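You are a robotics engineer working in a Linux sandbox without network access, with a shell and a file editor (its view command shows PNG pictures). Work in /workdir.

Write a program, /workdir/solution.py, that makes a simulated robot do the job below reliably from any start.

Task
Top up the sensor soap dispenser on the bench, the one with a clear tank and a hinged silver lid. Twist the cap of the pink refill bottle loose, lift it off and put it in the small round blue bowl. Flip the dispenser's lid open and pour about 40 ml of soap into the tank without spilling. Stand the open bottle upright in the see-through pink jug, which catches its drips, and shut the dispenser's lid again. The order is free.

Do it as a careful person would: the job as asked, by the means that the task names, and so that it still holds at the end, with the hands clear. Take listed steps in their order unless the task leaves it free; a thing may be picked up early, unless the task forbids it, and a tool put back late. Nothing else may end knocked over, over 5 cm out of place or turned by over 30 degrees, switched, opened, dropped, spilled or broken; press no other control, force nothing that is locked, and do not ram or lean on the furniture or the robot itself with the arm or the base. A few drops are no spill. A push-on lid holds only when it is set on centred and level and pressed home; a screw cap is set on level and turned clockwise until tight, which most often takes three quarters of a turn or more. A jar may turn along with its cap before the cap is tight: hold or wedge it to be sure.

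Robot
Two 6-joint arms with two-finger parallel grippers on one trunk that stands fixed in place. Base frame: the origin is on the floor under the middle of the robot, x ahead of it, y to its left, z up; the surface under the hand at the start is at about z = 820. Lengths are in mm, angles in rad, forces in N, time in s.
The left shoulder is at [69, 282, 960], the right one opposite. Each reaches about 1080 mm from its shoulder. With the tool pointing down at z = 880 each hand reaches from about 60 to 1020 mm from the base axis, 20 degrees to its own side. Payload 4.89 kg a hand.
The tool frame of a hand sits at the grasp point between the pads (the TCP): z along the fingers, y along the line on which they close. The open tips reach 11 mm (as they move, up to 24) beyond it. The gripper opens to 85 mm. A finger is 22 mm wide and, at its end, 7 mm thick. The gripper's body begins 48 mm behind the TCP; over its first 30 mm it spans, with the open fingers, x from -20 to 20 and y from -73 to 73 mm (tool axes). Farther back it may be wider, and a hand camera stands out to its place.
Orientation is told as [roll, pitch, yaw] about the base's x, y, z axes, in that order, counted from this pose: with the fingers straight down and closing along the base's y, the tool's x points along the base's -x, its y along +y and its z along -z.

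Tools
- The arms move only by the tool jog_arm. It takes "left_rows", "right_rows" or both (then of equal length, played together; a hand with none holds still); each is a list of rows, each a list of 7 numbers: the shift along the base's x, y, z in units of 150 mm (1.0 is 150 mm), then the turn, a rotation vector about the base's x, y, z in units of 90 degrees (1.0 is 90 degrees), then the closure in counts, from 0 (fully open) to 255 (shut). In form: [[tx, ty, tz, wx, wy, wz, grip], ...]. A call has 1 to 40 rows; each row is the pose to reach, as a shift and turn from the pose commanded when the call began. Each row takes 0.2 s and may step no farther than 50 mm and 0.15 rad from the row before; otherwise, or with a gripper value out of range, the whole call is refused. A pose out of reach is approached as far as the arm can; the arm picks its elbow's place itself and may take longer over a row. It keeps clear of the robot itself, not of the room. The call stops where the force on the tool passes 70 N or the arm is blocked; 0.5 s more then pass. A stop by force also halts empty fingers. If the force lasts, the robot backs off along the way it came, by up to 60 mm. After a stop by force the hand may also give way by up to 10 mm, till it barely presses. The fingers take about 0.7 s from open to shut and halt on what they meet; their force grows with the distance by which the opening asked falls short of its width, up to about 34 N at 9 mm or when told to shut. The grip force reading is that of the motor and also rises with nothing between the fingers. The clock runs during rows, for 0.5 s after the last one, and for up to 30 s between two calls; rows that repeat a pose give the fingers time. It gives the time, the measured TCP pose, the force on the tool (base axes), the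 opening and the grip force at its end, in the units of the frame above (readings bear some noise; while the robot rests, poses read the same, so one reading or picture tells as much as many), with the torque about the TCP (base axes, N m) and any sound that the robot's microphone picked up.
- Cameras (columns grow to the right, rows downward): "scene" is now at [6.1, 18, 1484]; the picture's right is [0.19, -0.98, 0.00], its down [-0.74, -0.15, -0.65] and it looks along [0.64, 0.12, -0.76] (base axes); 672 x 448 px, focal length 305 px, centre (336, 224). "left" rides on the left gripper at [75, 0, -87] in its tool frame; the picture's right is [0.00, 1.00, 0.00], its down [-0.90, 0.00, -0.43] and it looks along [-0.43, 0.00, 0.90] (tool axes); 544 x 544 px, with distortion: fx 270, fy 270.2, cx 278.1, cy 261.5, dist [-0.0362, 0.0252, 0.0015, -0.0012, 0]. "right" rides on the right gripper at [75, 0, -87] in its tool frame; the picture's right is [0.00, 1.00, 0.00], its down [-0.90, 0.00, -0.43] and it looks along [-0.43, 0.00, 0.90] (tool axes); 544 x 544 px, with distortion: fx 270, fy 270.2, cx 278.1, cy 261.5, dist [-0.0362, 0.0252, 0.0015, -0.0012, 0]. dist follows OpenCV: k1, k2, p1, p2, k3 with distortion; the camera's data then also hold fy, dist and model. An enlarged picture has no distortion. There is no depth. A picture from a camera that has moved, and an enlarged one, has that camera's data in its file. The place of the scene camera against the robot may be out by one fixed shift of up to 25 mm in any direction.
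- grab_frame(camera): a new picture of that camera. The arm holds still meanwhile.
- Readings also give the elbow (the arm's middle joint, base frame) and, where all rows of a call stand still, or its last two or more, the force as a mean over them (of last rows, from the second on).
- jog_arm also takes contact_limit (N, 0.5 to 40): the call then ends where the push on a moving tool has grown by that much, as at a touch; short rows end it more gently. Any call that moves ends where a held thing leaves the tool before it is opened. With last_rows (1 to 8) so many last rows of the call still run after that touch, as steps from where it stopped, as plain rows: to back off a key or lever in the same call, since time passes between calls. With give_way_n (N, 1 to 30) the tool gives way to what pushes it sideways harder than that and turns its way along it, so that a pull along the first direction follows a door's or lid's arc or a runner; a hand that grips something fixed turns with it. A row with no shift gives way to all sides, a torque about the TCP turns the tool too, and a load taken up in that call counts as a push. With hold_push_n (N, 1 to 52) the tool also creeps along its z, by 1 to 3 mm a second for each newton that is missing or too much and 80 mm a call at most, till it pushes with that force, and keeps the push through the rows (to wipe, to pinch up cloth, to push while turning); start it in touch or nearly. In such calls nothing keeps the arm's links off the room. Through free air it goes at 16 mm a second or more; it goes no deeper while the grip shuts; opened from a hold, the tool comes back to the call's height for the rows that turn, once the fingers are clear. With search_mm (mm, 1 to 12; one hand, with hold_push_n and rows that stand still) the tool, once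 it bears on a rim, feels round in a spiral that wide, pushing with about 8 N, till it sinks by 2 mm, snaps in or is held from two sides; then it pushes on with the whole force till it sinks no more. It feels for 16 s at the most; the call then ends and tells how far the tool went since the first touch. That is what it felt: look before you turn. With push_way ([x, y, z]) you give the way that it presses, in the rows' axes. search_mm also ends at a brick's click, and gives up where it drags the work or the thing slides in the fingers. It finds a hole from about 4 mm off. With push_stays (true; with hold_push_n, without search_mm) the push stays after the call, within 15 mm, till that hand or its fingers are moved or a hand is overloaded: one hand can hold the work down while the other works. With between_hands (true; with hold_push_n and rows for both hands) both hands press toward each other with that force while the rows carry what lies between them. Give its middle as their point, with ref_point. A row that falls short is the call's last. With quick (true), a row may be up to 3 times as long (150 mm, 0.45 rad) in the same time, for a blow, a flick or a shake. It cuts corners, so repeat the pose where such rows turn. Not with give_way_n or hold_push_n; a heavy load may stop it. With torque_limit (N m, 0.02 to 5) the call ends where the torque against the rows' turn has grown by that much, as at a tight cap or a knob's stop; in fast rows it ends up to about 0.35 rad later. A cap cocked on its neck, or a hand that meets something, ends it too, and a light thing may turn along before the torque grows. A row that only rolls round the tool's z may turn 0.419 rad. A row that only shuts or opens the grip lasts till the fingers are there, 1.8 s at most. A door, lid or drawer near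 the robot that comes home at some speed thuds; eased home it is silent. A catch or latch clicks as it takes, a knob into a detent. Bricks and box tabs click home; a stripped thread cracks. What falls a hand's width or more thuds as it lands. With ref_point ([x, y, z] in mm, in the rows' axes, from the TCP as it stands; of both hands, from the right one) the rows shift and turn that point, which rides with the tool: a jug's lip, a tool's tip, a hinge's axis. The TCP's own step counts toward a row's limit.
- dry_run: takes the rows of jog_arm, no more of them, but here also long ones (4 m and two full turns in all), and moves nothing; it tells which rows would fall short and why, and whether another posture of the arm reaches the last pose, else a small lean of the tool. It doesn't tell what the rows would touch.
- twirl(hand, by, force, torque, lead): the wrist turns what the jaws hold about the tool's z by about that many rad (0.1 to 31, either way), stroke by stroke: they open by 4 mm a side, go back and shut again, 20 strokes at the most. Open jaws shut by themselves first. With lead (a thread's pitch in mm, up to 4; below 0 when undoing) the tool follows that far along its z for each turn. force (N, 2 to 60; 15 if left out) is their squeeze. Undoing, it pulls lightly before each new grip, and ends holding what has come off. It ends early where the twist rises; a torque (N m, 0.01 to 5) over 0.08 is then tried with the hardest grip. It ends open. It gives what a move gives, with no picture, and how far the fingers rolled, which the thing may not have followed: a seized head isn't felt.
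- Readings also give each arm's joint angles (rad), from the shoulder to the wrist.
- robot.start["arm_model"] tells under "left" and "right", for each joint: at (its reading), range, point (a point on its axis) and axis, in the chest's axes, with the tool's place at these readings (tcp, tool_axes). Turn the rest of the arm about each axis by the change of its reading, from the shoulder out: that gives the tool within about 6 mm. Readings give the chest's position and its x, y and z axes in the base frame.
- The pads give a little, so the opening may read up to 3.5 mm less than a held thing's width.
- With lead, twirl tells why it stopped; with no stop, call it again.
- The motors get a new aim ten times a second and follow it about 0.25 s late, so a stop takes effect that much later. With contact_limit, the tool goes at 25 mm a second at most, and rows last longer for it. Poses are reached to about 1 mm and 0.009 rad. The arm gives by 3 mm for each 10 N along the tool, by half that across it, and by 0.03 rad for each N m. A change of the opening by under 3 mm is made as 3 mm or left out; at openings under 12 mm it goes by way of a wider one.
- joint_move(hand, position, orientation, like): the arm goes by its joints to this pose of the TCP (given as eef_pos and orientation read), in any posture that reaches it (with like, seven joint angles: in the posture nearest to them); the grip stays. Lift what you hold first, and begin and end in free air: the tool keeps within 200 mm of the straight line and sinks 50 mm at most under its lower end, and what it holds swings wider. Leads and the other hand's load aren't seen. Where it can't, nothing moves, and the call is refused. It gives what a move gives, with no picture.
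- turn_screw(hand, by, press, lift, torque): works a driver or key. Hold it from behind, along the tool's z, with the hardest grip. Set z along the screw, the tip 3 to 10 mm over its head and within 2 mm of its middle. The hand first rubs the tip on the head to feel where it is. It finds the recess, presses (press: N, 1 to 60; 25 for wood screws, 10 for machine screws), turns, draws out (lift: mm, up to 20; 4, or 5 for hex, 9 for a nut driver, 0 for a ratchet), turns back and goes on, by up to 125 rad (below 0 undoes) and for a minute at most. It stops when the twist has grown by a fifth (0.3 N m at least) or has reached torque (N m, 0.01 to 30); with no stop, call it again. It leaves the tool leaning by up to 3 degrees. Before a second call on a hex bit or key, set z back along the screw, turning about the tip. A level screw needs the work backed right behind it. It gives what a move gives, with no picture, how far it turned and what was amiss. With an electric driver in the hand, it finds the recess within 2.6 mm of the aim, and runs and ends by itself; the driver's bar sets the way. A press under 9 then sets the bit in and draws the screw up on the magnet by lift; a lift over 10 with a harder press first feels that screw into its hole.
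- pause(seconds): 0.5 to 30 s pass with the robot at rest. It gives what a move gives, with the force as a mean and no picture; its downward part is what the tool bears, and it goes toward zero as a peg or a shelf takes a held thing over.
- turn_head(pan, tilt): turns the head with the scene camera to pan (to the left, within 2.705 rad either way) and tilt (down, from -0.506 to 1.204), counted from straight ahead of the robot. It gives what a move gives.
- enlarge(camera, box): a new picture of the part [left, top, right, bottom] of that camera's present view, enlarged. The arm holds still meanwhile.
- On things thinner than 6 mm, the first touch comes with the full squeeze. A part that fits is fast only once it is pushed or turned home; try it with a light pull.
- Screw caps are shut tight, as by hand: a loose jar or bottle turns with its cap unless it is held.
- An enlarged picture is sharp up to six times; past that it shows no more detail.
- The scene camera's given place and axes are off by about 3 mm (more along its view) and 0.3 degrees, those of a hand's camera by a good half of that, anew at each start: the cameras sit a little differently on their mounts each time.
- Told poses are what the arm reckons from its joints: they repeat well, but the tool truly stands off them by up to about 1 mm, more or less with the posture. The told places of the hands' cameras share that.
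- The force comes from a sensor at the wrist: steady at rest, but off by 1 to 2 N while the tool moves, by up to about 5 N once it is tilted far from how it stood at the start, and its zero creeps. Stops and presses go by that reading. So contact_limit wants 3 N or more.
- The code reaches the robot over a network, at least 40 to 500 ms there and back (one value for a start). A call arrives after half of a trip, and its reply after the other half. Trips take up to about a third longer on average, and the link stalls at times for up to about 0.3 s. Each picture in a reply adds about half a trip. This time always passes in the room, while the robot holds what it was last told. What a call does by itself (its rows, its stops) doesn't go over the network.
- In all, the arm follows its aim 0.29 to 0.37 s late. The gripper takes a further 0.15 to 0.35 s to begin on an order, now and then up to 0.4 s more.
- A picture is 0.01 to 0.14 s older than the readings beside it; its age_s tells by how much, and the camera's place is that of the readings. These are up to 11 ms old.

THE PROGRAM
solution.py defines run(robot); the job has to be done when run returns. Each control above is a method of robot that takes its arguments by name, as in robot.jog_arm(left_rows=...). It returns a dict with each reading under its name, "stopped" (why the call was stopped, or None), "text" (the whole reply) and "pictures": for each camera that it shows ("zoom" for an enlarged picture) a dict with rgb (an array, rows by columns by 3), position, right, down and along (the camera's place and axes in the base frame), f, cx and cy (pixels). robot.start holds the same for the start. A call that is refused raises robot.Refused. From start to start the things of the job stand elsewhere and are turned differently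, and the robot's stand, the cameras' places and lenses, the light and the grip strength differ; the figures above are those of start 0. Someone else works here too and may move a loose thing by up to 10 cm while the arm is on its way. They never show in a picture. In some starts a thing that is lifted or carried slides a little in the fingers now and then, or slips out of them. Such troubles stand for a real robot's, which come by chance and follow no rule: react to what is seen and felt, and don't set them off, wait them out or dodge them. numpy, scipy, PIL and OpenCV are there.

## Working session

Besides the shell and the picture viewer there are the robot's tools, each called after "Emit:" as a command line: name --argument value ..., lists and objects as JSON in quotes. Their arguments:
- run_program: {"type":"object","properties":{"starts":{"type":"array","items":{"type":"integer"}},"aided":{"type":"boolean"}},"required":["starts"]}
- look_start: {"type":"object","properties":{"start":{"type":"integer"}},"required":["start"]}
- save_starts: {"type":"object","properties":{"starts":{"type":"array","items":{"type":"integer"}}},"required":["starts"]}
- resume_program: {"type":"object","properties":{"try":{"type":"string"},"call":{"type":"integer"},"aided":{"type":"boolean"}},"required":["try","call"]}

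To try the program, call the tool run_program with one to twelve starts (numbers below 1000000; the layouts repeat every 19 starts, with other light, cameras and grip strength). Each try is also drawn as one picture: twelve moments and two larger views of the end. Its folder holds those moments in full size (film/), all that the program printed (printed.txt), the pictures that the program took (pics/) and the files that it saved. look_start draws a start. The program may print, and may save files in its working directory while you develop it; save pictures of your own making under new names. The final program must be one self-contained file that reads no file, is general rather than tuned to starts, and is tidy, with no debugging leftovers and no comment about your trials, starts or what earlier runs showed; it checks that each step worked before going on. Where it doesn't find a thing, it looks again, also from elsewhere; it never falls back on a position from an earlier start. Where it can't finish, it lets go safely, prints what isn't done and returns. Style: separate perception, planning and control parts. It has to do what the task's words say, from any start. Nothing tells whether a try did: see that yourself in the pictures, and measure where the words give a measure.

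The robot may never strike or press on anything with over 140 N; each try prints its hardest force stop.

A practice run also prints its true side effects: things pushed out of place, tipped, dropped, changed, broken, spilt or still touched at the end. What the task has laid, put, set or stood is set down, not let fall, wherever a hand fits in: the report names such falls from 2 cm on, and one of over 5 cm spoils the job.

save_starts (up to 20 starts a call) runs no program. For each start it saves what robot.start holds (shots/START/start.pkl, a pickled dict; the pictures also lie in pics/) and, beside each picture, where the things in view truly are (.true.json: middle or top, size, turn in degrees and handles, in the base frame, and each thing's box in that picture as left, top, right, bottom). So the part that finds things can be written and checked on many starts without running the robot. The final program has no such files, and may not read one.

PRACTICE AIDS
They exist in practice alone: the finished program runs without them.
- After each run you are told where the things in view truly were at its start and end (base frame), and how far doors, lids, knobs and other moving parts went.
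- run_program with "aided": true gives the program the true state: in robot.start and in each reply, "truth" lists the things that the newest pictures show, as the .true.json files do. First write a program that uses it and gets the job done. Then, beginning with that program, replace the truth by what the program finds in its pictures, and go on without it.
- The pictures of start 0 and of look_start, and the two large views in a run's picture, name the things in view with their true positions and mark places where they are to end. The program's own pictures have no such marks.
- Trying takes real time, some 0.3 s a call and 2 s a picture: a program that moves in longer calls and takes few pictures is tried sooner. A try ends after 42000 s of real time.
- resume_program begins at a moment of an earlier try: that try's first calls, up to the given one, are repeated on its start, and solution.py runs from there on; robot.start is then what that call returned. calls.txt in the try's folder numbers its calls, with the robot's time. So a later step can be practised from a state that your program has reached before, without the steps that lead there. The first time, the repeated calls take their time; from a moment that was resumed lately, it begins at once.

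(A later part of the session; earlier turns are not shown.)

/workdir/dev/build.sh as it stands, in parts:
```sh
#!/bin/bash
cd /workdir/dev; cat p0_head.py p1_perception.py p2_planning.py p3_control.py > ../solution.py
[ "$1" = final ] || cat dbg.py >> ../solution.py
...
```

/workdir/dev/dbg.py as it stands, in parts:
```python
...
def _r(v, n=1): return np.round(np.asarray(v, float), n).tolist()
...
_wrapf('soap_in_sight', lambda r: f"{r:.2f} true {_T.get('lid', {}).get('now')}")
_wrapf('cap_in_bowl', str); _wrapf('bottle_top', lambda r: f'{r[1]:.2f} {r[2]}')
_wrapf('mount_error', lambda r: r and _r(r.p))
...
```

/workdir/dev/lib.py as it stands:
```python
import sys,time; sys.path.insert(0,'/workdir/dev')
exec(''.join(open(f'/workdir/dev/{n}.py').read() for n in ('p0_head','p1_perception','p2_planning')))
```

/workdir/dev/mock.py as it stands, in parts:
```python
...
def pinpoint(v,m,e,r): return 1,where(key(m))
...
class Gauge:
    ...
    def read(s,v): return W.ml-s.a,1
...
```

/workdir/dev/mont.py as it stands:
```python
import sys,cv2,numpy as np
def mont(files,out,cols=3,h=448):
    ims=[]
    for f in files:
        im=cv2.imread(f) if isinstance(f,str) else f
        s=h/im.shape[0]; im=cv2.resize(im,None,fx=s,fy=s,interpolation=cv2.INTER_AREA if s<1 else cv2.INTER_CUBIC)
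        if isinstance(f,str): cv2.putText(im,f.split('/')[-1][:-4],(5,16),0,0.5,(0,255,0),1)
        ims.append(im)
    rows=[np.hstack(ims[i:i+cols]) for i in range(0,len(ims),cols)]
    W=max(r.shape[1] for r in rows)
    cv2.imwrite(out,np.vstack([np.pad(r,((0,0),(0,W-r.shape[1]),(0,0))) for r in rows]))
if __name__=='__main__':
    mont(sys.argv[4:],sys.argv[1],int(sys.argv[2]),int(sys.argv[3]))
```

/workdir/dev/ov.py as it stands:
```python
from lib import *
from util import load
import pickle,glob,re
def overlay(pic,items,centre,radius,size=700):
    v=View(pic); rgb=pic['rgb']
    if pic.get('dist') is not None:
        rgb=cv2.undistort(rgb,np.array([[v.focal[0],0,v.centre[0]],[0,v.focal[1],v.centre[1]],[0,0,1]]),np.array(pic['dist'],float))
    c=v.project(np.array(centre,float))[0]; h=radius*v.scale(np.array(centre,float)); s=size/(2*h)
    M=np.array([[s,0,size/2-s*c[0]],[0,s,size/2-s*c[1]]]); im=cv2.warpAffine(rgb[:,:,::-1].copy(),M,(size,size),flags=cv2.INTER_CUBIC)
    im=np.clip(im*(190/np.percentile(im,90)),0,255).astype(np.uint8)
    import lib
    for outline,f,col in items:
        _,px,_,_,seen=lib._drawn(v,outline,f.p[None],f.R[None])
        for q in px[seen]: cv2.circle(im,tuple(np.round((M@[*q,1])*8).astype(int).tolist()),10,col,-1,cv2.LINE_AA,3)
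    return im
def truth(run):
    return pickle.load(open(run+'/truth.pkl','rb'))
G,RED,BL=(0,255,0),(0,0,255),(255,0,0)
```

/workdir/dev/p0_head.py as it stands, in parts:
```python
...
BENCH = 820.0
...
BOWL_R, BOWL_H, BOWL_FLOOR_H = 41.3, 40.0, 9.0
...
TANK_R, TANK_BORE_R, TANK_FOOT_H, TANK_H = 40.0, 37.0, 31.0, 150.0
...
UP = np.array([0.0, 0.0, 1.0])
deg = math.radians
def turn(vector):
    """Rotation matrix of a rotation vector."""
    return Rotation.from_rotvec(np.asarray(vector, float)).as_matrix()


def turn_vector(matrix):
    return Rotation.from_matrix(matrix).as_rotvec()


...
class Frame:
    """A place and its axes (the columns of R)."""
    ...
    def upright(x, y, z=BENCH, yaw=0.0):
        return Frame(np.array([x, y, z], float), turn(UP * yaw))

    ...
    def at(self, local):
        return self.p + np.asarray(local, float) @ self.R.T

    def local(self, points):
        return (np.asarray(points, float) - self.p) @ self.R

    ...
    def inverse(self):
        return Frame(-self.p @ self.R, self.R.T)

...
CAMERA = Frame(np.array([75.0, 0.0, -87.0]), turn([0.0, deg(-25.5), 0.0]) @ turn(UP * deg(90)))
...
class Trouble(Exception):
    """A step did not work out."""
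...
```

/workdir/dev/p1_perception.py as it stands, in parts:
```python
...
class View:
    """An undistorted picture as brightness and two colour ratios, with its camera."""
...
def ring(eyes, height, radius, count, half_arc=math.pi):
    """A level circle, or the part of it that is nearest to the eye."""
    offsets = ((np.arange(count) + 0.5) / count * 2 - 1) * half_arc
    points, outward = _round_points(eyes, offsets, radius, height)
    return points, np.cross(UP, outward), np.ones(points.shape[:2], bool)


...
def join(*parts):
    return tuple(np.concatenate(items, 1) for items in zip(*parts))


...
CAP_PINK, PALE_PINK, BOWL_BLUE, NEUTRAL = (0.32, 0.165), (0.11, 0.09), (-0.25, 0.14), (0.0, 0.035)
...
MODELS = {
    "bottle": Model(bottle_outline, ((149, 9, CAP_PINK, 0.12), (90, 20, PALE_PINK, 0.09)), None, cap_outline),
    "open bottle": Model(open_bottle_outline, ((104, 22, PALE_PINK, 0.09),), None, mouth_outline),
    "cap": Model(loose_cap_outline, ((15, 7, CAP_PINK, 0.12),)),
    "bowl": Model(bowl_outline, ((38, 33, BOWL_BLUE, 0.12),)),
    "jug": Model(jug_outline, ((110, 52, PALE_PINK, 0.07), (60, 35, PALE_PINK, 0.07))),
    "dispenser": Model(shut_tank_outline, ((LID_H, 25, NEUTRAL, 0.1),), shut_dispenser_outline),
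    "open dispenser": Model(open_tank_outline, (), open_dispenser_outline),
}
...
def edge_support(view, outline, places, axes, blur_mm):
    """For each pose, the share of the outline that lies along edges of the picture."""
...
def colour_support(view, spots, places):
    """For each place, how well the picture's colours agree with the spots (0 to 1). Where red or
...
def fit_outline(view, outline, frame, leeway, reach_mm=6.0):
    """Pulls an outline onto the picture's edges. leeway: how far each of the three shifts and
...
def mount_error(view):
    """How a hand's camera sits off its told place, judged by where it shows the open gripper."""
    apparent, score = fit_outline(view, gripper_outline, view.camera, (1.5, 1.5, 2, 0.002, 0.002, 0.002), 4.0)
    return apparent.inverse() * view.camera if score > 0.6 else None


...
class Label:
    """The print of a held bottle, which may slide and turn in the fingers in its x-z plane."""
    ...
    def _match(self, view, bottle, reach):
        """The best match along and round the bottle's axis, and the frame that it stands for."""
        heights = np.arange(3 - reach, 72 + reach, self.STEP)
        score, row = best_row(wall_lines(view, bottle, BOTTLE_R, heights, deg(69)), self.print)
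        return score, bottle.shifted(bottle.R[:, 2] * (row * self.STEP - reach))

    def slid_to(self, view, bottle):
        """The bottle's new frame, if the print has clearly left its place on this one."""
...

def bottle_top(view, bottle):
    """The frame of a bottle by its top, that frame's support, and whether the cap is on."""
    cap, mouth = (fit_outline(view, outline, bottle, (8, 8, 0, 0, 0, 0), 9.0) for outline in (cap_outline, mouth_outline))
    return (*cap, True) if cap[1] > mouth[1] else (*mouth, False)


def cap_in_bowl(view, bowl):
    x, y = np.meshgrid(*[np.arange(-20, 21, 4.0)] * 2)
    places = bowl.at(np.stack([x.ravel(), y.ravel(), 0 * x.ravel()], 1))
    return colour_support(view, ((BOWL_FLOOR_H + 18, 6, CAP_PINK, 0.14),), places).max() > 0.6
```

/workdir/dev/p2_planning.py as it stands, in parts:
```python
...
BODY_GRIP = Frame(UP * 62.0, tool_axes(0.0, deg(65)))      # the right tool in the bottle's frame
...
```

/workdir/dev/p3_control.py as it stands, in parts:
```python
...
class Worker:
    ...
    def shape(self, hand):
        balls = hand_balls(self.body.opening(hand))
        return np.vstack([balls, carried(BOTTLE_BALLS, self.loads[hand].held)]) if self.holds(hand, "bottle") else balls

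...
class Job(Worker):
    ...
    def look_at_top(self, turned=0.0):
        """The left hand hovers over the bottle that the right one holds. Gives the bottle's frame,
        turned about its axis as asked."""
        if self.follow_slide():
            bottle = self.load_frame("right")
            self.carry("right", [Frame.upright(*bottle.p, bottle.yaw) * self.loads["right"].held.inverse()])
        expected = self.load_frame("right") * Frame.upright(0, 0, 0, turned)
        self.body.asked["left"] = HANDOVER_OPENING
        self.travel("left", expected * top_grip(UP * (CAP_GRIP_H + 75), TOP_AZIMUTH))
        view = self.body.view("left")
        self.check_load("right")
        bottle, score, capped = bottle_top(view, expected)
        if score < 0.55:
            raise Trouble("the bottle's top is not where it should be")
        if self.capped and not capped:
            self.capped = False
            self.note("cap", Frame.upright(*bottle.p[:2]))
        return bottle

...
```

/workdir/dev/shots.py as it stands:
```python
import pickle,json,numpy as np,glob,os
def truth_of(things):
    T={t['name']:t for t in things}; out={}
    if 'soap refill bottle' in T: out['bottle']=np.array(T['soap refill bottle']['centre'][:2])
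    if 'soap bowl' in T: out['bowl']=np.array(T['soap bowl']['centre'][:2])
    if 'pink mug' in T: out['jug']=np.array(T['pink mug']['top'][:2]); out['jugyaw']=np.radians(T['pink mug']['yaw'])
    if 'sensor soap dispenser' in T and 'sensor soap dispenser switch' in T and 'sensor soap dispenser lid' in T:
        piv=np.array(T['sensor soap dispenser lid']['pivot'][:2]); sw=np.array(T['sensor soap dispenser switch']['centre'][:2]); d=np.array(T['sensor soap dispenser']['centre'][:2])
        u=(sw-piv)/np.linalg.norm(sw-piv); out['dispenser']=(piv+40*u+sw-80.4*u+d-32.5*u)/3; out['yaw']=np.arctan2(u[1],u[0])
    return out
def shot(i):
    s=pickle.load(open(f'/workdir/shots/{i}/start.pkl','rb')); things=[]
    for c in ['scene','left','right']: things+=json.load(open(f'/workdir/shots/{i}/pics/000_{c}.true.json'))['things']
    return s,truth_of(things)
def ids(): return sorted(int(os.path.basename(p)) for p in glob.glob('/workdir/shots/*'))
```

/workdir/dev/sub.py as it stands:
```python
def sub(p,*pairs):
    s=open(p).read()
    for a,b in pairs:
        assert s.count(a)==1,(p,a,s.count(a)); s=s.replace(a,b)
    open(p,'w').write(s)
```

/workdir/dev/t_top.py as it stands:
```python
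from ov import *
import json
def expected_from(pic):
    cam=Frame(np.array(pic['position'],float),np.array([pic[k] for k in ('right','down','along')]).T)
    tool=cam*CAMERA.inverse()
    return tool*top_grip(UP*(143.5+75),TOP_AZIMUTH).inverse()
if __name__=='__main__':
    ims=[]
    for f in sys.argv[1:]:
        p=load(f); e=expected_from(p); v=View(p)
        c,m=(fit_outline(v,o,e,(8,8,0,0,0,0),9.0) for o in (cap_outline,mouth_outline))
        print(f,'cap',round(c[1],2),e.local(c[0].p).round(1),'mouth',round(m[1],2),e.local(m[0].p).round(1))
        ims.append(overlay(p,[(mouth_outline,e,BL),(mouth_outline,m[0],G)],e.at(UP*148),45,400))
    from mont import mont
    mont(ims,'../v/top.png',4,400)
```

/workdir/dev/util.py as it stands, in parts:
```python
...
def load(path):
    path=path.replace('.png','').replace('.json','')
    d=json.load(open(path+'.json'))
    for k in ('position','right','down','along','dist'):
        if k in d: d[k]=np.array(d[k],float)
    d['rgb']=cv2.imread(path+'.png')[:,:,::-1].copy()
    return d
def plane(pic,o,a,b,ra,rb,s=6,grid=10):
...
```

View /workdir/v/top.png

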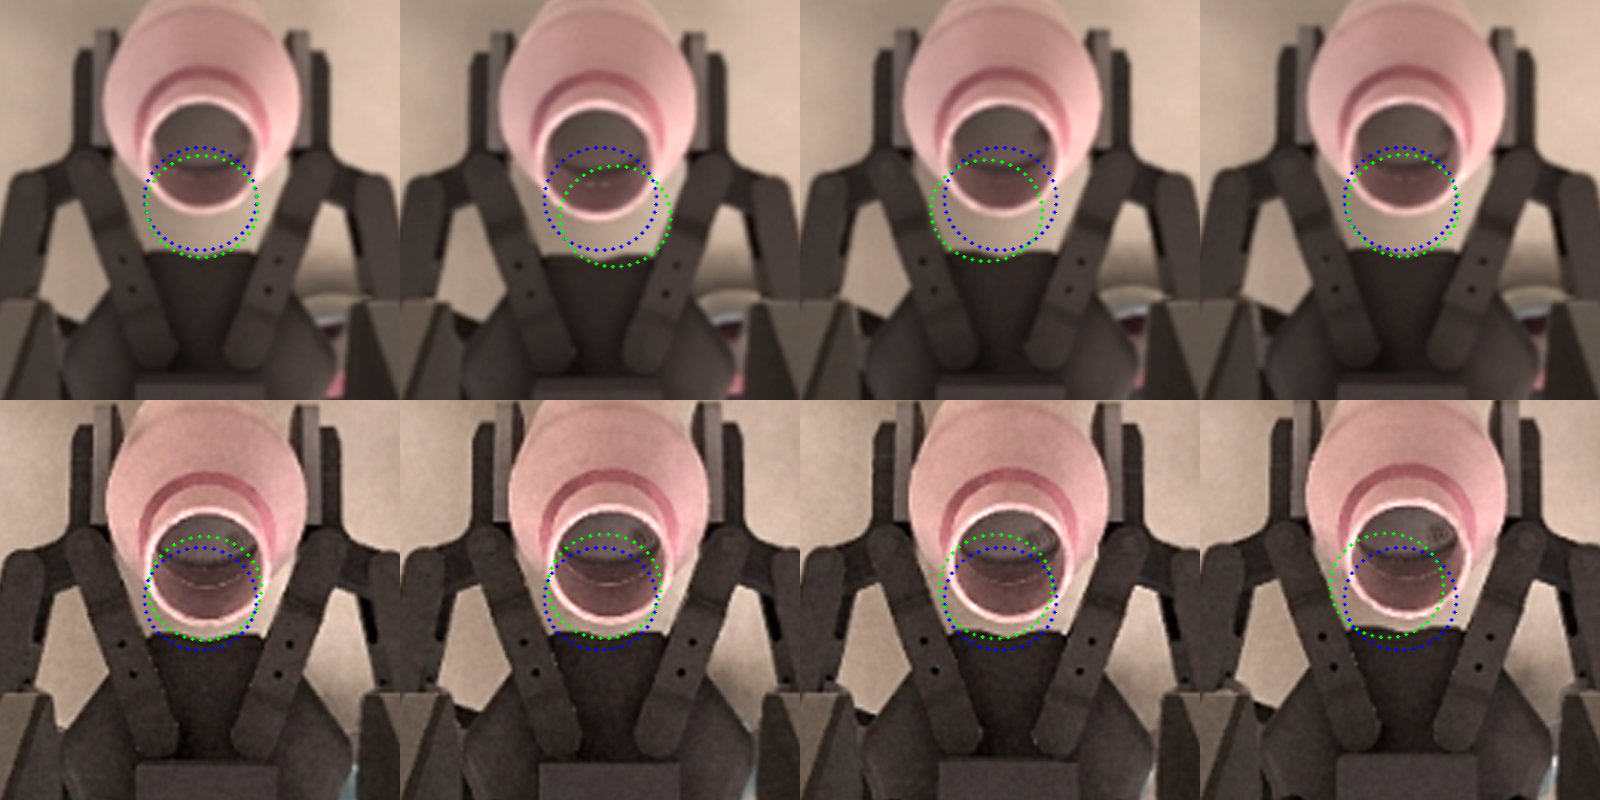

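```bash
cd /workdir/dev; cat t_l2.py; cat > t_top2.py <<'E'
from t_top import *
def wide(v,e,o):
    x,y=(a.ravel() for a in np.meshgrid(*[np.arange(-24,24.1,1.0)]*2))
    pl=e.at(np.stack([x,y,0*x],1)); s=edge_support(v,o,pl,np.broadcast_to(e.R,(len(pl),3,3)),1.0)
    return fit_outline(v,o,Frame(pl[s.argmax()],e.R),(3,3,0,0,0,0),2.5)
for run in sorted(glob.glob('../runs/02[23]_start*')):
    for f in sorted(glob.glob(run+'/pics/*left.png')):
        p=load(f); e=expected_from(p)
        if e.tilt>0.06 or min(abs(e.p[2]-z) for z in (885,950,1020,1095))>14 or not 440<e.p[0]<580 or not -120<e.p[1]<220: continue
        v=View(p); c,m=wide(v,e,cap_outline),wide(v,e,mouth_outline)
        print(f[8:], e.p.round(0),'cap',round(c[1],2),e.local(c[0].p).round(1)[:2],'mouth',round(m[1],2),e.local(m[0].p).round(1)[:2])
E
python3 t_top2.py
```

```text
from ov import *
from mont import mont
import json
def seq(run):
    """(call, picture path) of the right camera while it holds the bottle"""
    T=truth(run); log=open(run+'/log.txt').read()
    calls=[int(l.split()[0]) for l in open(run+'/calls.txt') if l.split()[3] in ('grab_frame','enlarge')]
    fs=[f for f in sorted(glob.glob(run+'/pics/*.png')) if '/000' not in f]
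    assert len(calls)==len(fs),(len(calls),len(fs))
    return T,list(zip(calls,fs))
if __name__=='__main__':
    ims=[]
    for s,ks in ((35,(38,60,101,107,110)),(34,(46,68,85,106,109)),(25,(38,60,101,107,162))):
        T,S=seq(f'../runs/020_start{s}')
        for k in ks:
            n,f=min([(n,f) for n,f in S if 'right' in f],key=lambda x:abs(x[0]-k))
            p,R,_=T[n][1]['right']; B=Frame(p,R)*BODY_GRIP.inverse()
            ims.append(overlay(load(f),[(body_outline,B,G)],B.at(UP*45),60,330))
    mont(ims,'../v/a.png',5,330)
022_start40/pics/057_left.png [459. 102. 885.] cap 0.9 [ 0.4 -2.3] mouth 0.43 [ 3.6 -7.3]
022_start40/pics/192_left.png [462. 102. 878.] cap 0.83 [1.8 4.7] mouth 0.92 [ 0.3 -2.4]
022_start45/pics/055_left.png [510.  49. 886.] cap 0.88 [-0.  -0.9] mouth 0.44 [ 1.6 10.1]
022_start45/pics/182_left.png [512.  52. 875.] cap 0.8 [2.  5.7] mouth 0.91 [2.  0.1]
022_start46/pics/053_left.png [561. 102. 886.] cap 0.89 [-1.2 -0.3] mouth 0.5 [1.2 9.7]
022_start46/pics/183_left.png [461. 101. 886.] cap 0.83 [1.7 8.4] mouth 0.93 [0.  1.8]
022_start49/pics/053_left.png [510.  48. 886.] cap 0.86 [-0.3  0. ] mouth 0.41 [ 1.1 10.9]
022_start49/pics/189_left.png [510.  50. 881.] cap 0.79 [2.8 6. ] mouth 0.91 [ 0.6 -2. ]
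022_start50/pics/052_left.png [508.   5. 887.] cap 0.88 [ 1.1 -1.5] mouth 0.4 [ 1.4 -7.6]
022_start50/pics/190_left.png [511.   0. 886.] cap 0.83 [0.  6.4] mouth 0.94 [ 0.7 -1.4]
022_start51/pics/057_left.png [559.  -2. 885.] cap 0.88 [2.6 2.7] mouth 0.44 [7.2 4.4]
022_start51/pics/185_left.png [512.  -0. 885.] cap 0.84 [2.5 9. ] mouth 0.95 [1.7 3.1]
022_start52/pics/000_left.png [ 440.  176. 1012.] cap 0.33 [ -3.8 -22.9] mouth 0.56 [ -6.2 -19.6]
022_start52/pics/057_left.png [ 510.   51. 1019.] cap 0.89 [0.  0.5] mouth 0.41 [4.5 2.8]
022_start52/pics/184_left.png [ 511.   51. 1021.] cap 0.8 [1.1 8.2] mouth 0.9 [0.9 2.1]
022_start55/pics/065_left.png [560. 200. 885.] cap 0.87 [-3.5 -0.9] mouth 0.41 [-1.6 -6.8]
022_start55/pics/194_left.png [560. 200. 886.] cap 0.84 [-2.8  3.9] mouth 0.96 [-3.7 -4. ]
023_start100/pics/056_left.png [ 509.   49. 1021.] cap 0.86 [0.1 2.1] mouth 0.44 [3.6 8.1]
023_start100/pics/194_left.png [ 515.   54. 1018.] cap 0.84 [-0.8  8.6] mouth 0.94 [-0.2  3.5]
023_start101/pics/054_left.png [510.  51. 887.] cap 0.89 [-1.1 -0.9] mouth 0.45 [-0.7 10.2]
023_start101/pics/183_left.png [509.  50. 886.] cap 0.83 [-0.8  7.2] mouth 0.94 [-0.4 -0.4]
023_start102/pics/056_left.png [510.  51. 885.] cap 0.88 [-0.8  0.1] mouth 0.45 [ 0.7 10.9]
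023_start102/pics/174_left.png [511.  51. 885.] cap 0.83 [-0.1 14.4] mouth 0.9 [-0.7 10.2]
023_start102/pics/182_left.png [511.  50. 885.] cap 0.84 [-0.6 13.3] mouth 0.92 [-1.8  9.1]
023_start102/pics/190_left.png [510.  50. 886.] cap 0.84 [-0.1 14.1] mouth 0.89 [-0.9  9.8]
023_start102/pics/198_left.png [508.  52. 886.] cap 0.84 [ 0.9 14.4] mouth 0.9 [ 0. 10.]
023_start103/pics/055_left.png [510. 100. 885.] cap 0.92 [-0.6  1.5] mouth 0.41 [ 2.3 -3.8]
023_start103/pics/196_left.png [459. 101. 886.] cap 0.82 [1.1 6.6] mouth 0.94 [ 0.6 -1.8]
023_start104/pics/057_left.png [509.  52. 885.] cap 0.88 [ 1.8 -0.3] mouth 0.5 [ 3.4 10.3]
023_start104/pics/189_left.png [511.  52. 885.] cap 0.74 [3.3 8.9] mouth 0.87 [2.9 2.7]
023_start105/pics/054_left.png [511.  51. 884.] cap 0.89 [1.6 0.7] mouth 0.42 [ 1.1 12.1]
023_start105/pics/181_left.png [515.  53. 876.] cap 0.84 [ 2.5 13.4] mouth 0.95 [1.8 7.7]
023_start105/pics/189_left.png [510.  51. 885.] cap 0.83 [ 1.5 13.9] mouth 0.96 [2.4 8.3]
023_start105/pics/198_left.png [511.  50. 886.] cap 0.82 [ 1.1 14.1] mouth 0.95 [2.7 8.7]
023_start105/pics/206_left.png [510.  50. 887.] cap 0.77 [ 3.3 15.5] mouth 0.94 [2.2 9.8]
023_start106/pics/055_left.png [510.  52. 886.] cap 0.88 [ 0.3 -1. ] mouth 0.49 [1.8 9.6]
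023_start106/pics/186_left.png [512.  51. 886.] cap 0.83 [0.6 7.8] mouth 0.94 [0.2 1.7]
023_start107/pics/055_left.png [512.  51. 886.] cap 0.89 [ 0.3 -1.7] mouth 0.45 [1.9 8.8]
023_start107/pics/185_left.png [510.   1. 885.] cap 0.85 [1.9 4.9] mouth 0.93 [ 3.6 -1.7]
023_start108/pics/056_left.png [559.   1. 886.] cap 0.86 [ 2. -1.] mouth 0.46 [2.5 9.5]
023_start108/pics/196_left.png [561.  -1. 886.] cap 0.75 [3.3 6. ] mouth 0.86 [ 2.9 -1.7]
023_start109/pics/053_left.png [ 511.   51. 1020.] cap 0.89 [1.1 1.4] mouth 0.44 [5.1 4.4]
023_start109/pics/191_left.png [ 513.   52. 1014.] cap 0.81 [2.  9.3] mouth 0.93 [1.5 2.8]
023_start110/pics/065_left.png [560. 153. 950.] cap 0.88 [-0.7 -0.3] mouth 0.41 [-0.1 -6.1]
023_start110/pics/198_left.png [559. 150. 951.] cap 0.81 [0.8 7.1] mouth 0.9 [-0.4 -1.3]
023_start111/pics/054_left.png [507.   1. 885.] cap 0.89 [-0.4 -1.8] mouth 0.48 [0.8 9.4]
023_start111/pics/187_left.png [508.  -1. 886.] cap 0.84 [0.6 7.3] mouth 0.95 [-0.8 -0.5]
023_start111/pics/197_left.png [578. 220. 893.] cap 0.55 [ -2.7 -22.1] mouth 0.44 [ -5.6 -24.7]
```

```bash
cd /workdir/dev; cat > t_sl.py <<'E'
from ov import *
from mont import mont
def tool_from(pic):
    cam=Frame(np.array(pic['position'],float),np.array([pic[k] for k in ('right','down','along')]).T)
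    return cam*CAMERA.inverse()
def chain(run,verbose=True):
    fs=sorted(glob.glob(run+'/pics/*right.png'))[5:-2]
    err=mount_error(View(load(sorted(glob.glob(run+'/pics/*right.png'))[1])))
    held=BODY_GRIP.inverse(); lab=None; first=None; out=[]
    for f in fs:
        p=load(f); v=View(p,err); T=tool_from(p); B=T*held
        if lab is None: first=lab=Label(v,B); out.append((f,p,B)); continue
        u=lab._match(v,B,0.9)[0]; u0=first._match(v,B,0.9)[0]
        s=lab.slid_to(v,B)
        if s is not None: held=T.inverse()*s; B=s
        s0=first.slid_to(v,B); rel=(T*BODY_GRIP.inverse()).inverse()*B
        t=f'{f[-13:-10]} tilt {math.degrees(B.tilt):.0f} prev {u:.2f} first {u0:.2f} {"SLID" if s is not None else ""} mouth {(rel.at(UP*148)-UP*148).round(1)} rot {math.degrees(turn_vector(rel.R)[1]):.1f}'
        if s0 is not None:
            r0=(T*BODY_GRIP.inverse()).inverse()*s0; t+=f' | vs first: mouth {(r0.at(UP*148)-UP*148).round(1)} rot {math.degrees(turn_vector(r0.R)[1]):.1f} sc {first._match(v,s0,0.9)[0]:.2f}'
        if verbose: print(t)
        lab=Label(v,B); out.append((f,p,B))
    return out
if __name__=='__main__':
    ims=[]
    for s in sys.argv[1:]:
        print('==',s); o=chain(f'../runs/023_start{s}')
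        for k in (0,2,len(o)//2,-5,-4):
            f,p,B=o[k]; im=overlay(p,[(body_outline,B,G)],B.at(UP*55),70,330); cv2.putText(im,f[-13:-10],(5,16),0,0.5,(0,255,0),1); ims.append(im)
    mont(ims,'../v/a.png',5,330)
E
python3 t_sl.py 102 105
```

```text
== 102
053 tilt 1 prev 0.70 first 0.70  mouth [ 0. -0. -0.] rot -0.0
080 tilt 0 prev 0.70 first 0.69  mouth [0. 0. 0.] rot -0.0
086 tilt 35 prev 0.76 first 0.70  mouth [-0. -0.  0.] rot 0.0
090 tilt 48 prev 0.81 first 0.70  mouth [-0. -0. -0.] rot 0.0
093 tilt 50 prev 0.79 first 0.69  mouth [ 0. -0.  0.] rot -0.0
096 tilt 52 prev 0.45 first 0.42 SLID mouth [ 1.3  0.  -3.4] rot -1.5
100 tilt 54 prev 0.80 first 0.72  mouth [ 1.3 -0.  -3.4] rot -1.5
103 tilt 56 prev 0.80 first 0.71  mouth [ 1.3  0.  -3.4] rot -1.5
106 tilt 59 prev 0.82 first 0.70  mouth [ 1.3 -0.  -3.4] rot -1.5
109 tilt 61 prev 0.79 first 0.70  mouth [ 1.3  0.  -3.4] rot -1.5
113 tilt 64 prev 0.78 first 0.70  mouth [ 1.3  0.  -3.4] rot -1.5
116 tilt 66 prev 0.78 first 0.70  mouth [ 1.3  0.  -3.4] rot -1.5
119 tilt 69 prev 0.78 first 0.69  mouth [ 1.3 -0.  -3.4] rot -1.5
122 tilt 71 prev 0.79 first 0.71  mouth [ 1.3  0.  -3.4] rot -1.5
125 tilt 71 prev 0.75 first 0.66  mouth [ 1.3  0.  -3.4] rot -1.5
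129 tilt 71 prev 0.80 first 0.66  mouth [ 1.3  0.  -3.4] rot -1.5
132 tilt 71 prev 0.77 first 0.63  mouth [ 1.3 -0.  -3.4] rot -1.5
135 tilt 71 prev 0.78 first 0.67  mouth [ 1.3 -0.  -3.4] rot -1.5
138 tilt 71 prev 0.80 first 0.65  mouth [ 1.3 -0.  -3.4] rot -1.5
142 tilt 71 prev 0.76 first 0.66  mouth [ 1.3  0.  -3.4] rot -1.5
145 tilt 71 prev 0.79 first 0.66  mouth [ 1.3 -0.  -3.4] rot -1.5
148 tilt 72 prev 0.79 first 0.62  mouth [ 1.3 -0.  -3.4] rot -1.5
151 tilt 72 prev 0.81 first 0.59  mouth [ 1.3  0.  -3.4] rot -1.5
154 tilt 72 prev 0.82 first 0.61  mouth [ 1.3  0.  -3.4] rot -1.5
158 tilt 72 prev 0.83 first 0.63  mouth [ 1.3  0.  -3.4] rot -1.5
161 tilt 73 prev 0.83 first 0.62  mouth [ 1.3  0.  -3.4] rot -1.5 | vs first: mouth [ 6.6  0.  -4.3] rot 1.0 sc 0.74
170 tilt 1 prev 0.44 first 0.40 SLID mouth [-2.1  0.  -5.9] rot -3.2
179 tilt 1 prev 0.77 first 0.61  mouth [-2.1  0.  -6. ] rot -3.2
187 tilt 1 prev 0.76 first 0.62  mouth [-2.1  0.  -5.9] rot -3.2
195 tilt 1 prev 0.78 first 0.61  mouth [-2.1  0.  -5.9] rot -3.2
== 105
052 tilt 1 prev 0.86 first 0.86  mouth [-0. -0. -0.] rot -0.0
079 tilt 0 prev 0.85 first 0.83  mouth [-0.  0. -0.] rot -0.0
085 tilt 35 prev 0.86 first 0.81  mouth [ 0. -0.  0.] rot 0.0
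088 tilt 48 prev 0.86 first 0.82  mouth [0. 0. 0.] rot -0.0
092 tilt 50 prev 0.90 first 0.83  mouth [-0.  0. -0.] rot 0.0
095 tilt 53 prev 0.91 first 0.84  mouth [ 0. -0. -0.] rot -0.0
098 tilt 56 prev 0.91 first 0.82  mouth [0. 0. 0.] rot -0.0
101 tilt 58 prev 0.91 first 0.82  mouth [-0. -0. -0.] rot 0.0
105 tilt 61 prev 0.91 first 0.81  mouth [-0.  0. -0.] rot 0.0
108 tilt 63 prev 0.90 first 0.82  mouth [-0. -0.  0.] rot 0.0
111 tilt 65 prev 0.92 first 0.82  mouth [-0.  0.  0.] rot -0.0
114 tilt 68 prev 0.92 first 0.81  mouth [ 0.  0. -0.] rot -0.0
117 tilt 70 prev 0.92 first 0.81  mouth [ 0.  0. -0.] rot -0.0
121 tilt 73 prev 0.92 first 0.80  mouth [0. 0. 0.] rot 0.0
124 tilt 73 prev 0.93 first 0.80  mouth [ 0.  0. -0.] rot 0.0
127 tilt 73 prev 0.92 first 0.80  mouth [ 0.  0. -0.] rot 0.0
130 tilt 73 prev 0.92 first 0.80  mouth [-0. -0. -0.] rot 0.0
133 tilt 73 prev 0.92 first 0.80  mouth [ 0. -0.  0.] rot -0.0
137 tilt 73 prev 0.92 first 0.80  mouth [-0. -0. -0.] rot -0.0
140 tilt 74 prev 0.91 first 0.81  mouth [ 0. -0.  0.] rot -0.0
143 tilt 74 prev 0.93 first 0.80  mouth [-0. -0.  0.] rot -0.0
146 tilt 74 prev 0.94 first 0.80  mouth [ 0.  0. -0.] rot 0.0
149 tilt 75 prev 0.92 first 0.80  mouth [-0. -0. -0.] rot -0.0
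152 tilt 75 prev 0.92 first 0.80  mouth [-0. -0. -0.] rot 0.0
156 tilt 76 prev 0.93 first 0.80  mouth [ 0. -0. -0.] rot 0.0
159 tilt 77 prev 0.93 first 0.81  mouth [ 0.  0. -0.] rot -0.0
162 tilt 77 prev 0.87 first 0.75  mouth [ 0.  0. -0.] rot -0.0
165 tilt 77 prev 0.91 first 0.75  mouth [-0.  0.  0.] rot -0.0
168 tilt 78 prev 0.91 first 0.74  mouth [ 0.  0. -0.] rot -0.0
177 tilt 7 prev 0.10 first 0.09 SLID mouth [-15.3  -0.  -10.4] rot -7.5
186 tilt 0 prev 0.88 first 0.77  mouth [-15.4  -0.  -10.4] rot -7.5
194 tilt 0 prev 0.89 first 0.76  mouth [-15.4  -0.  -10.4] rot -7.5
202 tilt 0 prev 0.89 first 0.75  mouth [-15.3   0.  -10.4] rot -7.5
```

View /workdir/v/a.png

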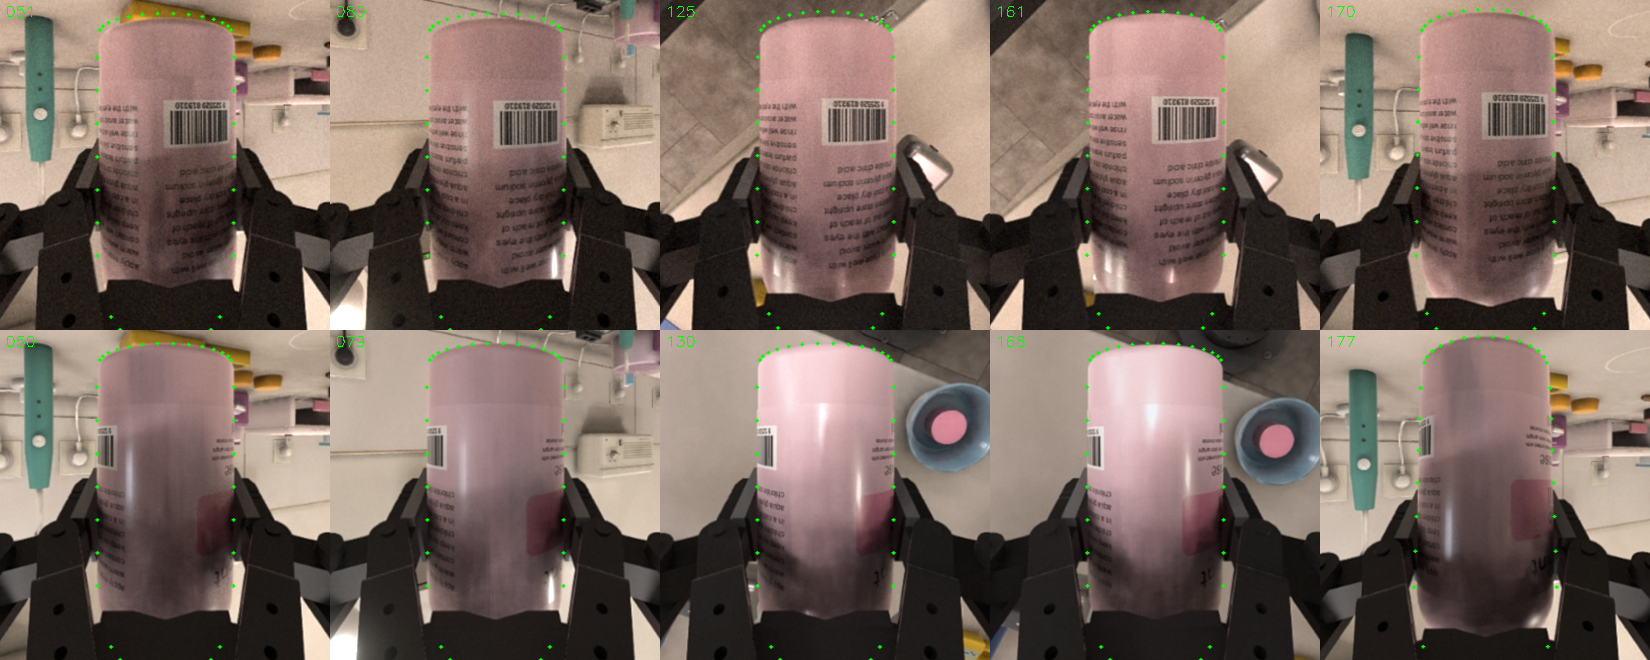

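```bash
cd /workdir/dev; python3 - <<'E'
from sub import sub
sub('p1_perception.py',
('''    """The frame of a bottle by its top, that frame's support, and whether the cap is on."""
    cap, mouth = (fit_outline(view, outline, bottle, (8, 8, 0, 0, 0, 0), 9.0) for outline in (cap_outline, mouth_outline))
    return (*cap, True) if cap[1] > mouth[1] else (*mouth, False)
''','''    """The frame of a bottle by its top, and whether the cap is on; None if no top is near. The
    mouth is sought first, since the collar under it is as wide as the cap."""
    places = grid_about(bottle, 22.0, 1.0)
    axes = np.broadcast_to(bottle.R, (len(places), 3, 3))
    for outline, capped in ((mouth_outline, False), (cap_outline, True)):
        best = edge_support(view, outline, places, axes, 1.0).argmax()
        frame, score = fit_outline(view, outline, Frame(places[best], bottle.R), (3, 3, 0, 0, 0, 0), 2.5)
        if score > 0.68:
            return frame, capped
    return None
'''),
('''def cap_in_bowl(view, bowl):
    x, y = np.meshgrid(*[np.arange(-20, 21, 4.0)] * 2)
    places = bowl.at(np.stack([x.ravel(), y.ravel(), 0 * x.ravel()], 1))
    return colour_support(view, ((BOWL_FLOOR_H + 18, 6, CAP_PINK, 0.14),), places).max() > 0.6
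''','''def cap_in_bowl(view, bowl):
    return colour_support(view, ((BOWL_FLOOR_H + 18, 6, CAP_PINK, 0.14),), grid_about(bowl, 20.0, 4.0)).max() > 0.6
'''),
('''def bottle_top(view, bottle):
''','''def grid_about(frame, reach, step):
    """A square grid of places in a frame's x-y plane."""
    x, y = (a.ravel() for a in np.meshgrid(*[np.arange(-reach, reach + step / 2, step)] * 2))
    return frame.at(np.stack([x, y, 0 * x], 1))


def bottle_top(view, bottle):
'''))
sub('p3_control.py',
('''        bottle, score, capped = bottle_top(view, expected)
        if score < 0.55:
            raise Trouble("the bottle's top is not where it should be")
''','''        top = bottle_top(view, expected)
        if top is None:
            raise Trouble("the bottle's top is not where it should be")
        bottle, capped = top
'''))
sub('dbg.py',("lambda r: f'{r[1]:.2f} {r[2]}'","lambda r: r and f'{_r(r[0].p)} {r[1]}'"))
E
grep -n "bottle_top" *.py | cut -c1-200
cat > t_top3.py <<'E'
from t_top import *
from t_top2 import wide
E
cat > t_top3.py <<'E'
from t_top import *
def wide(v,e,o):
    pl=grid_about(e,22.,1.); s=edge_support(v,o,pl,np.broadcast_to(e.R,(len(pl),3,3)),1.0)
    return fit_outline(v,o,Frame(pl[s.argmax()],e.R),(3,3,0,0,0,0),2.5)
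rng=np.random.default_rng(0); res={True:[],False:[],None:[]}
for run in sorted(glob.glob('../runs/02[0-3]_start*'))+sorted(glob.glob('../runs/019_start*')):
    for f in sorted(glob.glob(run+'/pics/*left.png'))[2:]:
        p=load(f); e=expected_from(p)
        if e.tilt>0.06 or min(abs(e.p[2]-z) for z in (885,950,1020,1095))>14 or not 440<e.p[0]<575 or not -120<e.p[1]<210: continue
        v=View(p); r0=bottle_top(v,e)
        if r0 is None: print('none',f); continue
        for k in range(6):
            e2=Frame(r0[0].p,e.R)*Frame(np.array([*rng.uniform(-15,15,2),rng.uniform(-4,4)]),turn(rng.normal(0,0.01,3)))
            r=bottle_top(v,e2); m,c=wide(v,e2,mouth_outline),wide(v,e2,cap_outline)
            if r is None or r[1]!=r0[1]: print('differs',f,r and r[1],r0[1],round(m[1],2),round(c[1],2)); continue
            res[r[1]].append((m[1],c[1],np.linalg.norm((r[0].at(UP*148)-r0[0].at(UP*148))[:2])))
for k in (True,False):
    a=np.array(res[k]); print('capped',k,len(a),'mouth',a[:,0].min().round(2),a[:,0].max().round(2),'cap',a[:,1].min().round(2),a[:,1].max().round(2),'pos',a[:,2].max().round(1))
t=time.time(); bottle_top(v,e); print(time.time()-t)
E
python3 t_top3.py
```

```text
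dbg.py:50:_wrapf('cap_in_bowl', str); _wrapf('bottle_top', lambda r: r and f'{_r(r[0].p)} {r[1]}')
mock.py:53:def bottle_top(v,b): return b,1,W.job.capped
p1_perception.py:450:def bottle_top(view, bottle):
p3_control.py:335:        top = bottle_top(view, expected)
capped True 210 mouth 0.38 0.53 cap 0.81 0.92 pos 2.6
capped False 258 mouth 0.85 0.96 cap 0.71 0.86 pos 3.5
0.07495307922363281
```

```bash
cd /workdir/dev; sed -i 's/def bottle_top(v,b): return b,1,W.job.capped/def bottle_top(v,b): return b,W.job.capped/' mock.py
cat > t_ml.py <<'E'
from ov import *
from mont import mont
def measure(run):
    fs=sorted(glob.glob(run+'/pics/*.png')); zs=[f for f in fs if 'zoom' in f]
    wide=[f for f in fs if 'left' in f and f<zs[0]][-1]; v=View(load(wide))
    z=View(load(zs[0]),None,v.tint)
    al=z.camera.R[:,2]; d=z.camera.R@np.array([(z.colour.shape[1]/2-z.centre[0])/z.focal[0],(z.colour.shape[0]/2-z.centre[1])/z.focal[1],1]); c=z.eye+d*(BENCH+80-z.eye[2])/d[2]
    s,D=pinpoint(v,MODELS['open dispenser'],Frame.upright(*c[:2]),30)
    vs=[View(load(f),None,v.tint) for f in zs]; g=Gauge(vs[0],D); r=np.array([g.read(x) for x in vs])
    h0=TANK_FOOT_H+8+g.first*.1+3.5; h1=h0+r[-1,0]/4.3
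    print(run[-8:],f'level {h0:.1f}->{h1:.1f} sure {r[:,1].min():.2f} doses',' '.join(f'{x:.1f}' for x in r[:,0] if abs(x)>0.5))
    ims=[]
    for f in (zs[0],zs[-1]):
        line=lambda h:(lambda eyes: ring(eyes,h,TANK_BORE_R,7,deg(70)))
        im=overlay(load(f),[(line(h0),D,BL),(line(h1),D,G)],D.at(UP*(h0+5)),46,260); cv2.putText(im,run[-3:],(5,16),0,0.5,(0,255,0),1); ims.append(im)
    return ims
if __name__=='__main__':
    mont([im for run in sorted(glob.glob(f'../runs/{sys.argv[1]}_start*')) for im in measure(run)],'../v/ml.png',6,260)
E
python3 t_ml.py 023
```

```text
start100 level 56.0->65.6 sure 0.87 doses 1.3 5.2 7.3 10.3 13.3 15.5 17.2 20.2 23.2 25.4 26.2 27.5 30.5 32.7 34.4 37.0 38.3 41.3
start101 level 54.5->63.7 sure 0.88 doses 2.2 3.4 6.0 7.7 10.8 14.2 17.6 18.9 21.5 24.9 27.1 27.5 29.7 30.5 32.7 37.0 39.6
start102 level 57.3->66.4 sure 0.80 doses 3.0 5.6 9.0 12.9 15.5 18.9 21.1 23.2 30.5 33.1 35.7 37.4 39.1
start103 level 55.0->64.0 sure 0.85 doses 3.0 5.2 6.5 9.5 12.0 14.2 16.3 18.1 20.6 22.8 24.5 28.0 28.8 31.0 33.5 36.6 37.8 38.7
start104 level 54.8->64.4 sure 0.87 doses 2.6 5.2 6.0 8.6 10.8 12.5 18.9 18.9 22.4 25.8 26.7 29.2 31.0 34.4 37.4 38.3 41.3
start105 level 53.7->63.3 sure 0.81 doses 0.9 5.6 8.6 11.2 13.8 16.3 18.1 20.2 23.2 24.5 28.8 30.1 31.4 34.4 37.0 38.3 41.3
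start106 level 54.3->63.5 sure 0.85 doses 2.6 4.3 6.9 9.9 12.0 13.8 13.8 14.2 21.5 26.7 28.4 31.8 34.0 36.6 38.3 39.6
start107 level 54.1->63.2 sure 0.87 doses 3.4 5.2 8.6 12.0 14.6 17.2 19.4 21.1 24.1 26.7 27.1 28.4 31.4 33.1 35.7 37.4 39.1
start108 level 54.4->64.0 sure 0.67 doses 0.9 4.3 6.5 8.2 11.6 14.2 17.2 18.9 18.9 18.9 24.5 28.8 31.4 31.4 31.4 34.4 38.3 41.3
start109 level 54.0->63.9 sure 0.89 doses 0.9 4.3 7.7 9.9 12.0 13.8 16.8 19.4 21.5 22.8 26.2 26.7 29.2 30.1 33.1 36.1 37.4 38.7 42.6
start110 level 54.5->63.8 sure 0.83 doses 0.9 3.9 6.0 7.3 10.8 13.8 13.8 18.1 21.5 24.9 27.1 28.4 30.5 31.0 34.0 35.7 38.3 40.0
start111 level 56.7->66.1 sure 0.86 doses 0.9 2.6 4.3 6.0 7.7 13.3 17.2 20.6 22.8 26.7 27.5 29.2 31.8 34.4 35.3 36.6 40.4
```

View /workdir/v/ml.png

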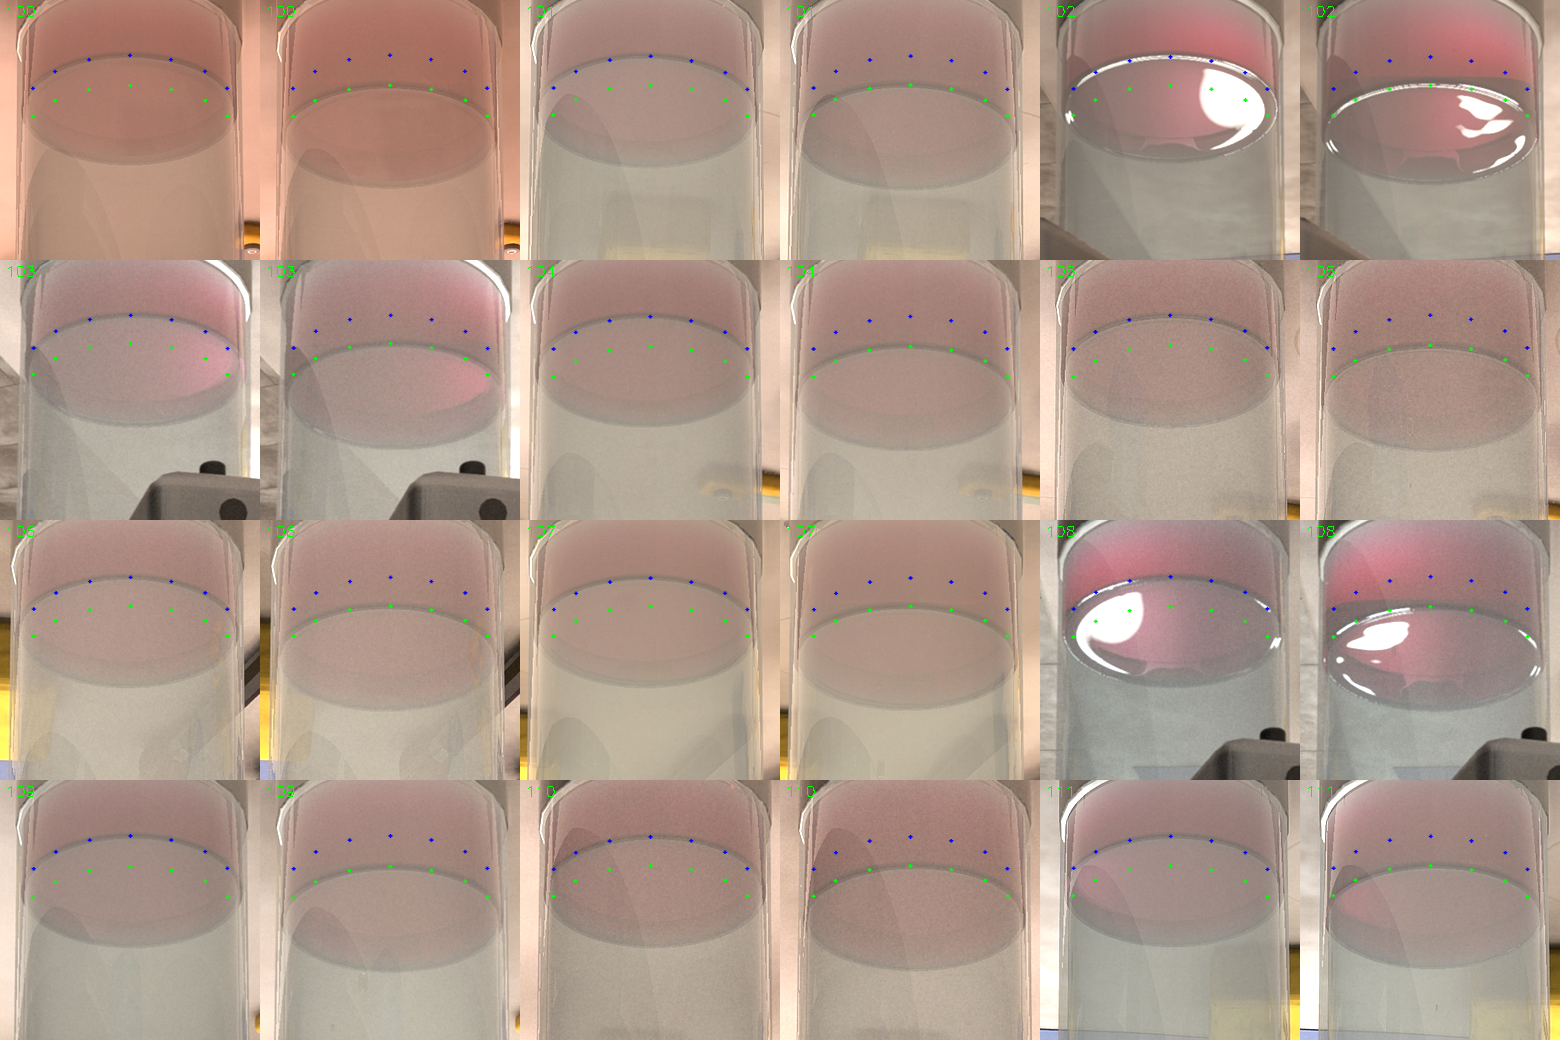

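```bash
cd /workdir/dev; cat > t_bore.py <<'E'
from ov import *
from mont import mont
ims=[]
for s in (101,104,106,109):
    run=f'../runs/023_start{s}'; fs=sorted(glob.glob(run+'/pics/*.png')); zs=[f for f in fs if 'zoom' in f]
    err=mount_error(View(load([f for f in fs if 'left' in f][1])))
    wide=[f for f in fs if 'left' in f and f<zs[0]][-1]; v=View(load(wide),err); z=View(load(zs[0]),err,v.tint)
    d=z.camera.R@np.array([(z.colour.shape[1]/2-z.centre[0])/z.focal[0],(z.colour.shape[0]/2-z.centre[1])/z.focal[1],1]); c=z.eye+d*(BENCH+80-z.eye[2])/d[2]
    sc,D=pinpoint(v,MODELS['open dispenser'],Frame.upright(*c[:2]),30)
    g=Gauge(z,D); h0=TANK_FOOT_H+8+g.first*.1+3.5
    out=[]
    for R in (35,36,37,38,39):
        f,sc=fit_outline(z,lambda e: ring(e,h0,R,60),D,(1.5,1.5,2,0,0,0),1.5); out.append(round(sc,2))
    print(s,out)
    f,sc=fit_outline(z,lambda e: ring(e,h0,37,60),D,(1.5,1.5,2,0,0,0),1.5)
    f=Frame(View(load(zs[0])).camera.at(z.camera.local(f.p)),f.R)
    ims.append(overlay(load(zs[0]),[(lambda e: ring(e,h0,37,36),f,G)],f.at(UP*h0),46,700)[130:570])
mont(ims,'../v/a.png',2,440)
ims=[]
for run in sorted(glob.glob('../runs/023_start*')):
    im=cv2.imread(run+'/film.png')[600+130:600+290,20:620]; cv2.putText(im,run[-3:],(5,16),0,0.5,(0,255,0),1); ims.append(im)
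print(sorted(glob.glob('../runs/023_start100/film/*')))
E
python3 t_bore.py; python3 mock.py 0 38 2>&1 | tail -5
```

```text
101 [0.33, 0.37, 0.45, 0.51, 0.55]
104 [0.31, 0.38, 0.45, 0.52, 0.55]
106 [0.28, 0.31, 0.4, 0.46, 0.49]
109 [0.31, 0.34, 0.44, 0.51, 0.57]
['../runs/023_start100/film/00_0s.png', '../runs/023_start100/film/01_12s.png', '../runs/023_start100/film/02_37s.png', '../runs/023_start100/film/03_55s.png', '../runs/023_start100/film/04_74s.png', '../runs/023_start100/film/05_119s.png', '../runs/023_start100/film/06_150s.png', '../runs/023_start100/film/07_186s.png', '../runs/023_start100/film/08_220s.png', '../runs/023_start100/film/09_259s.png', '../runs/023_start100/film/10_334s.png', '../runs/023_start100/film/11_382s.png']
Still running in the background as job /tmp/bash_jobs.1000/affd44c344d8 (pid 6167).
```

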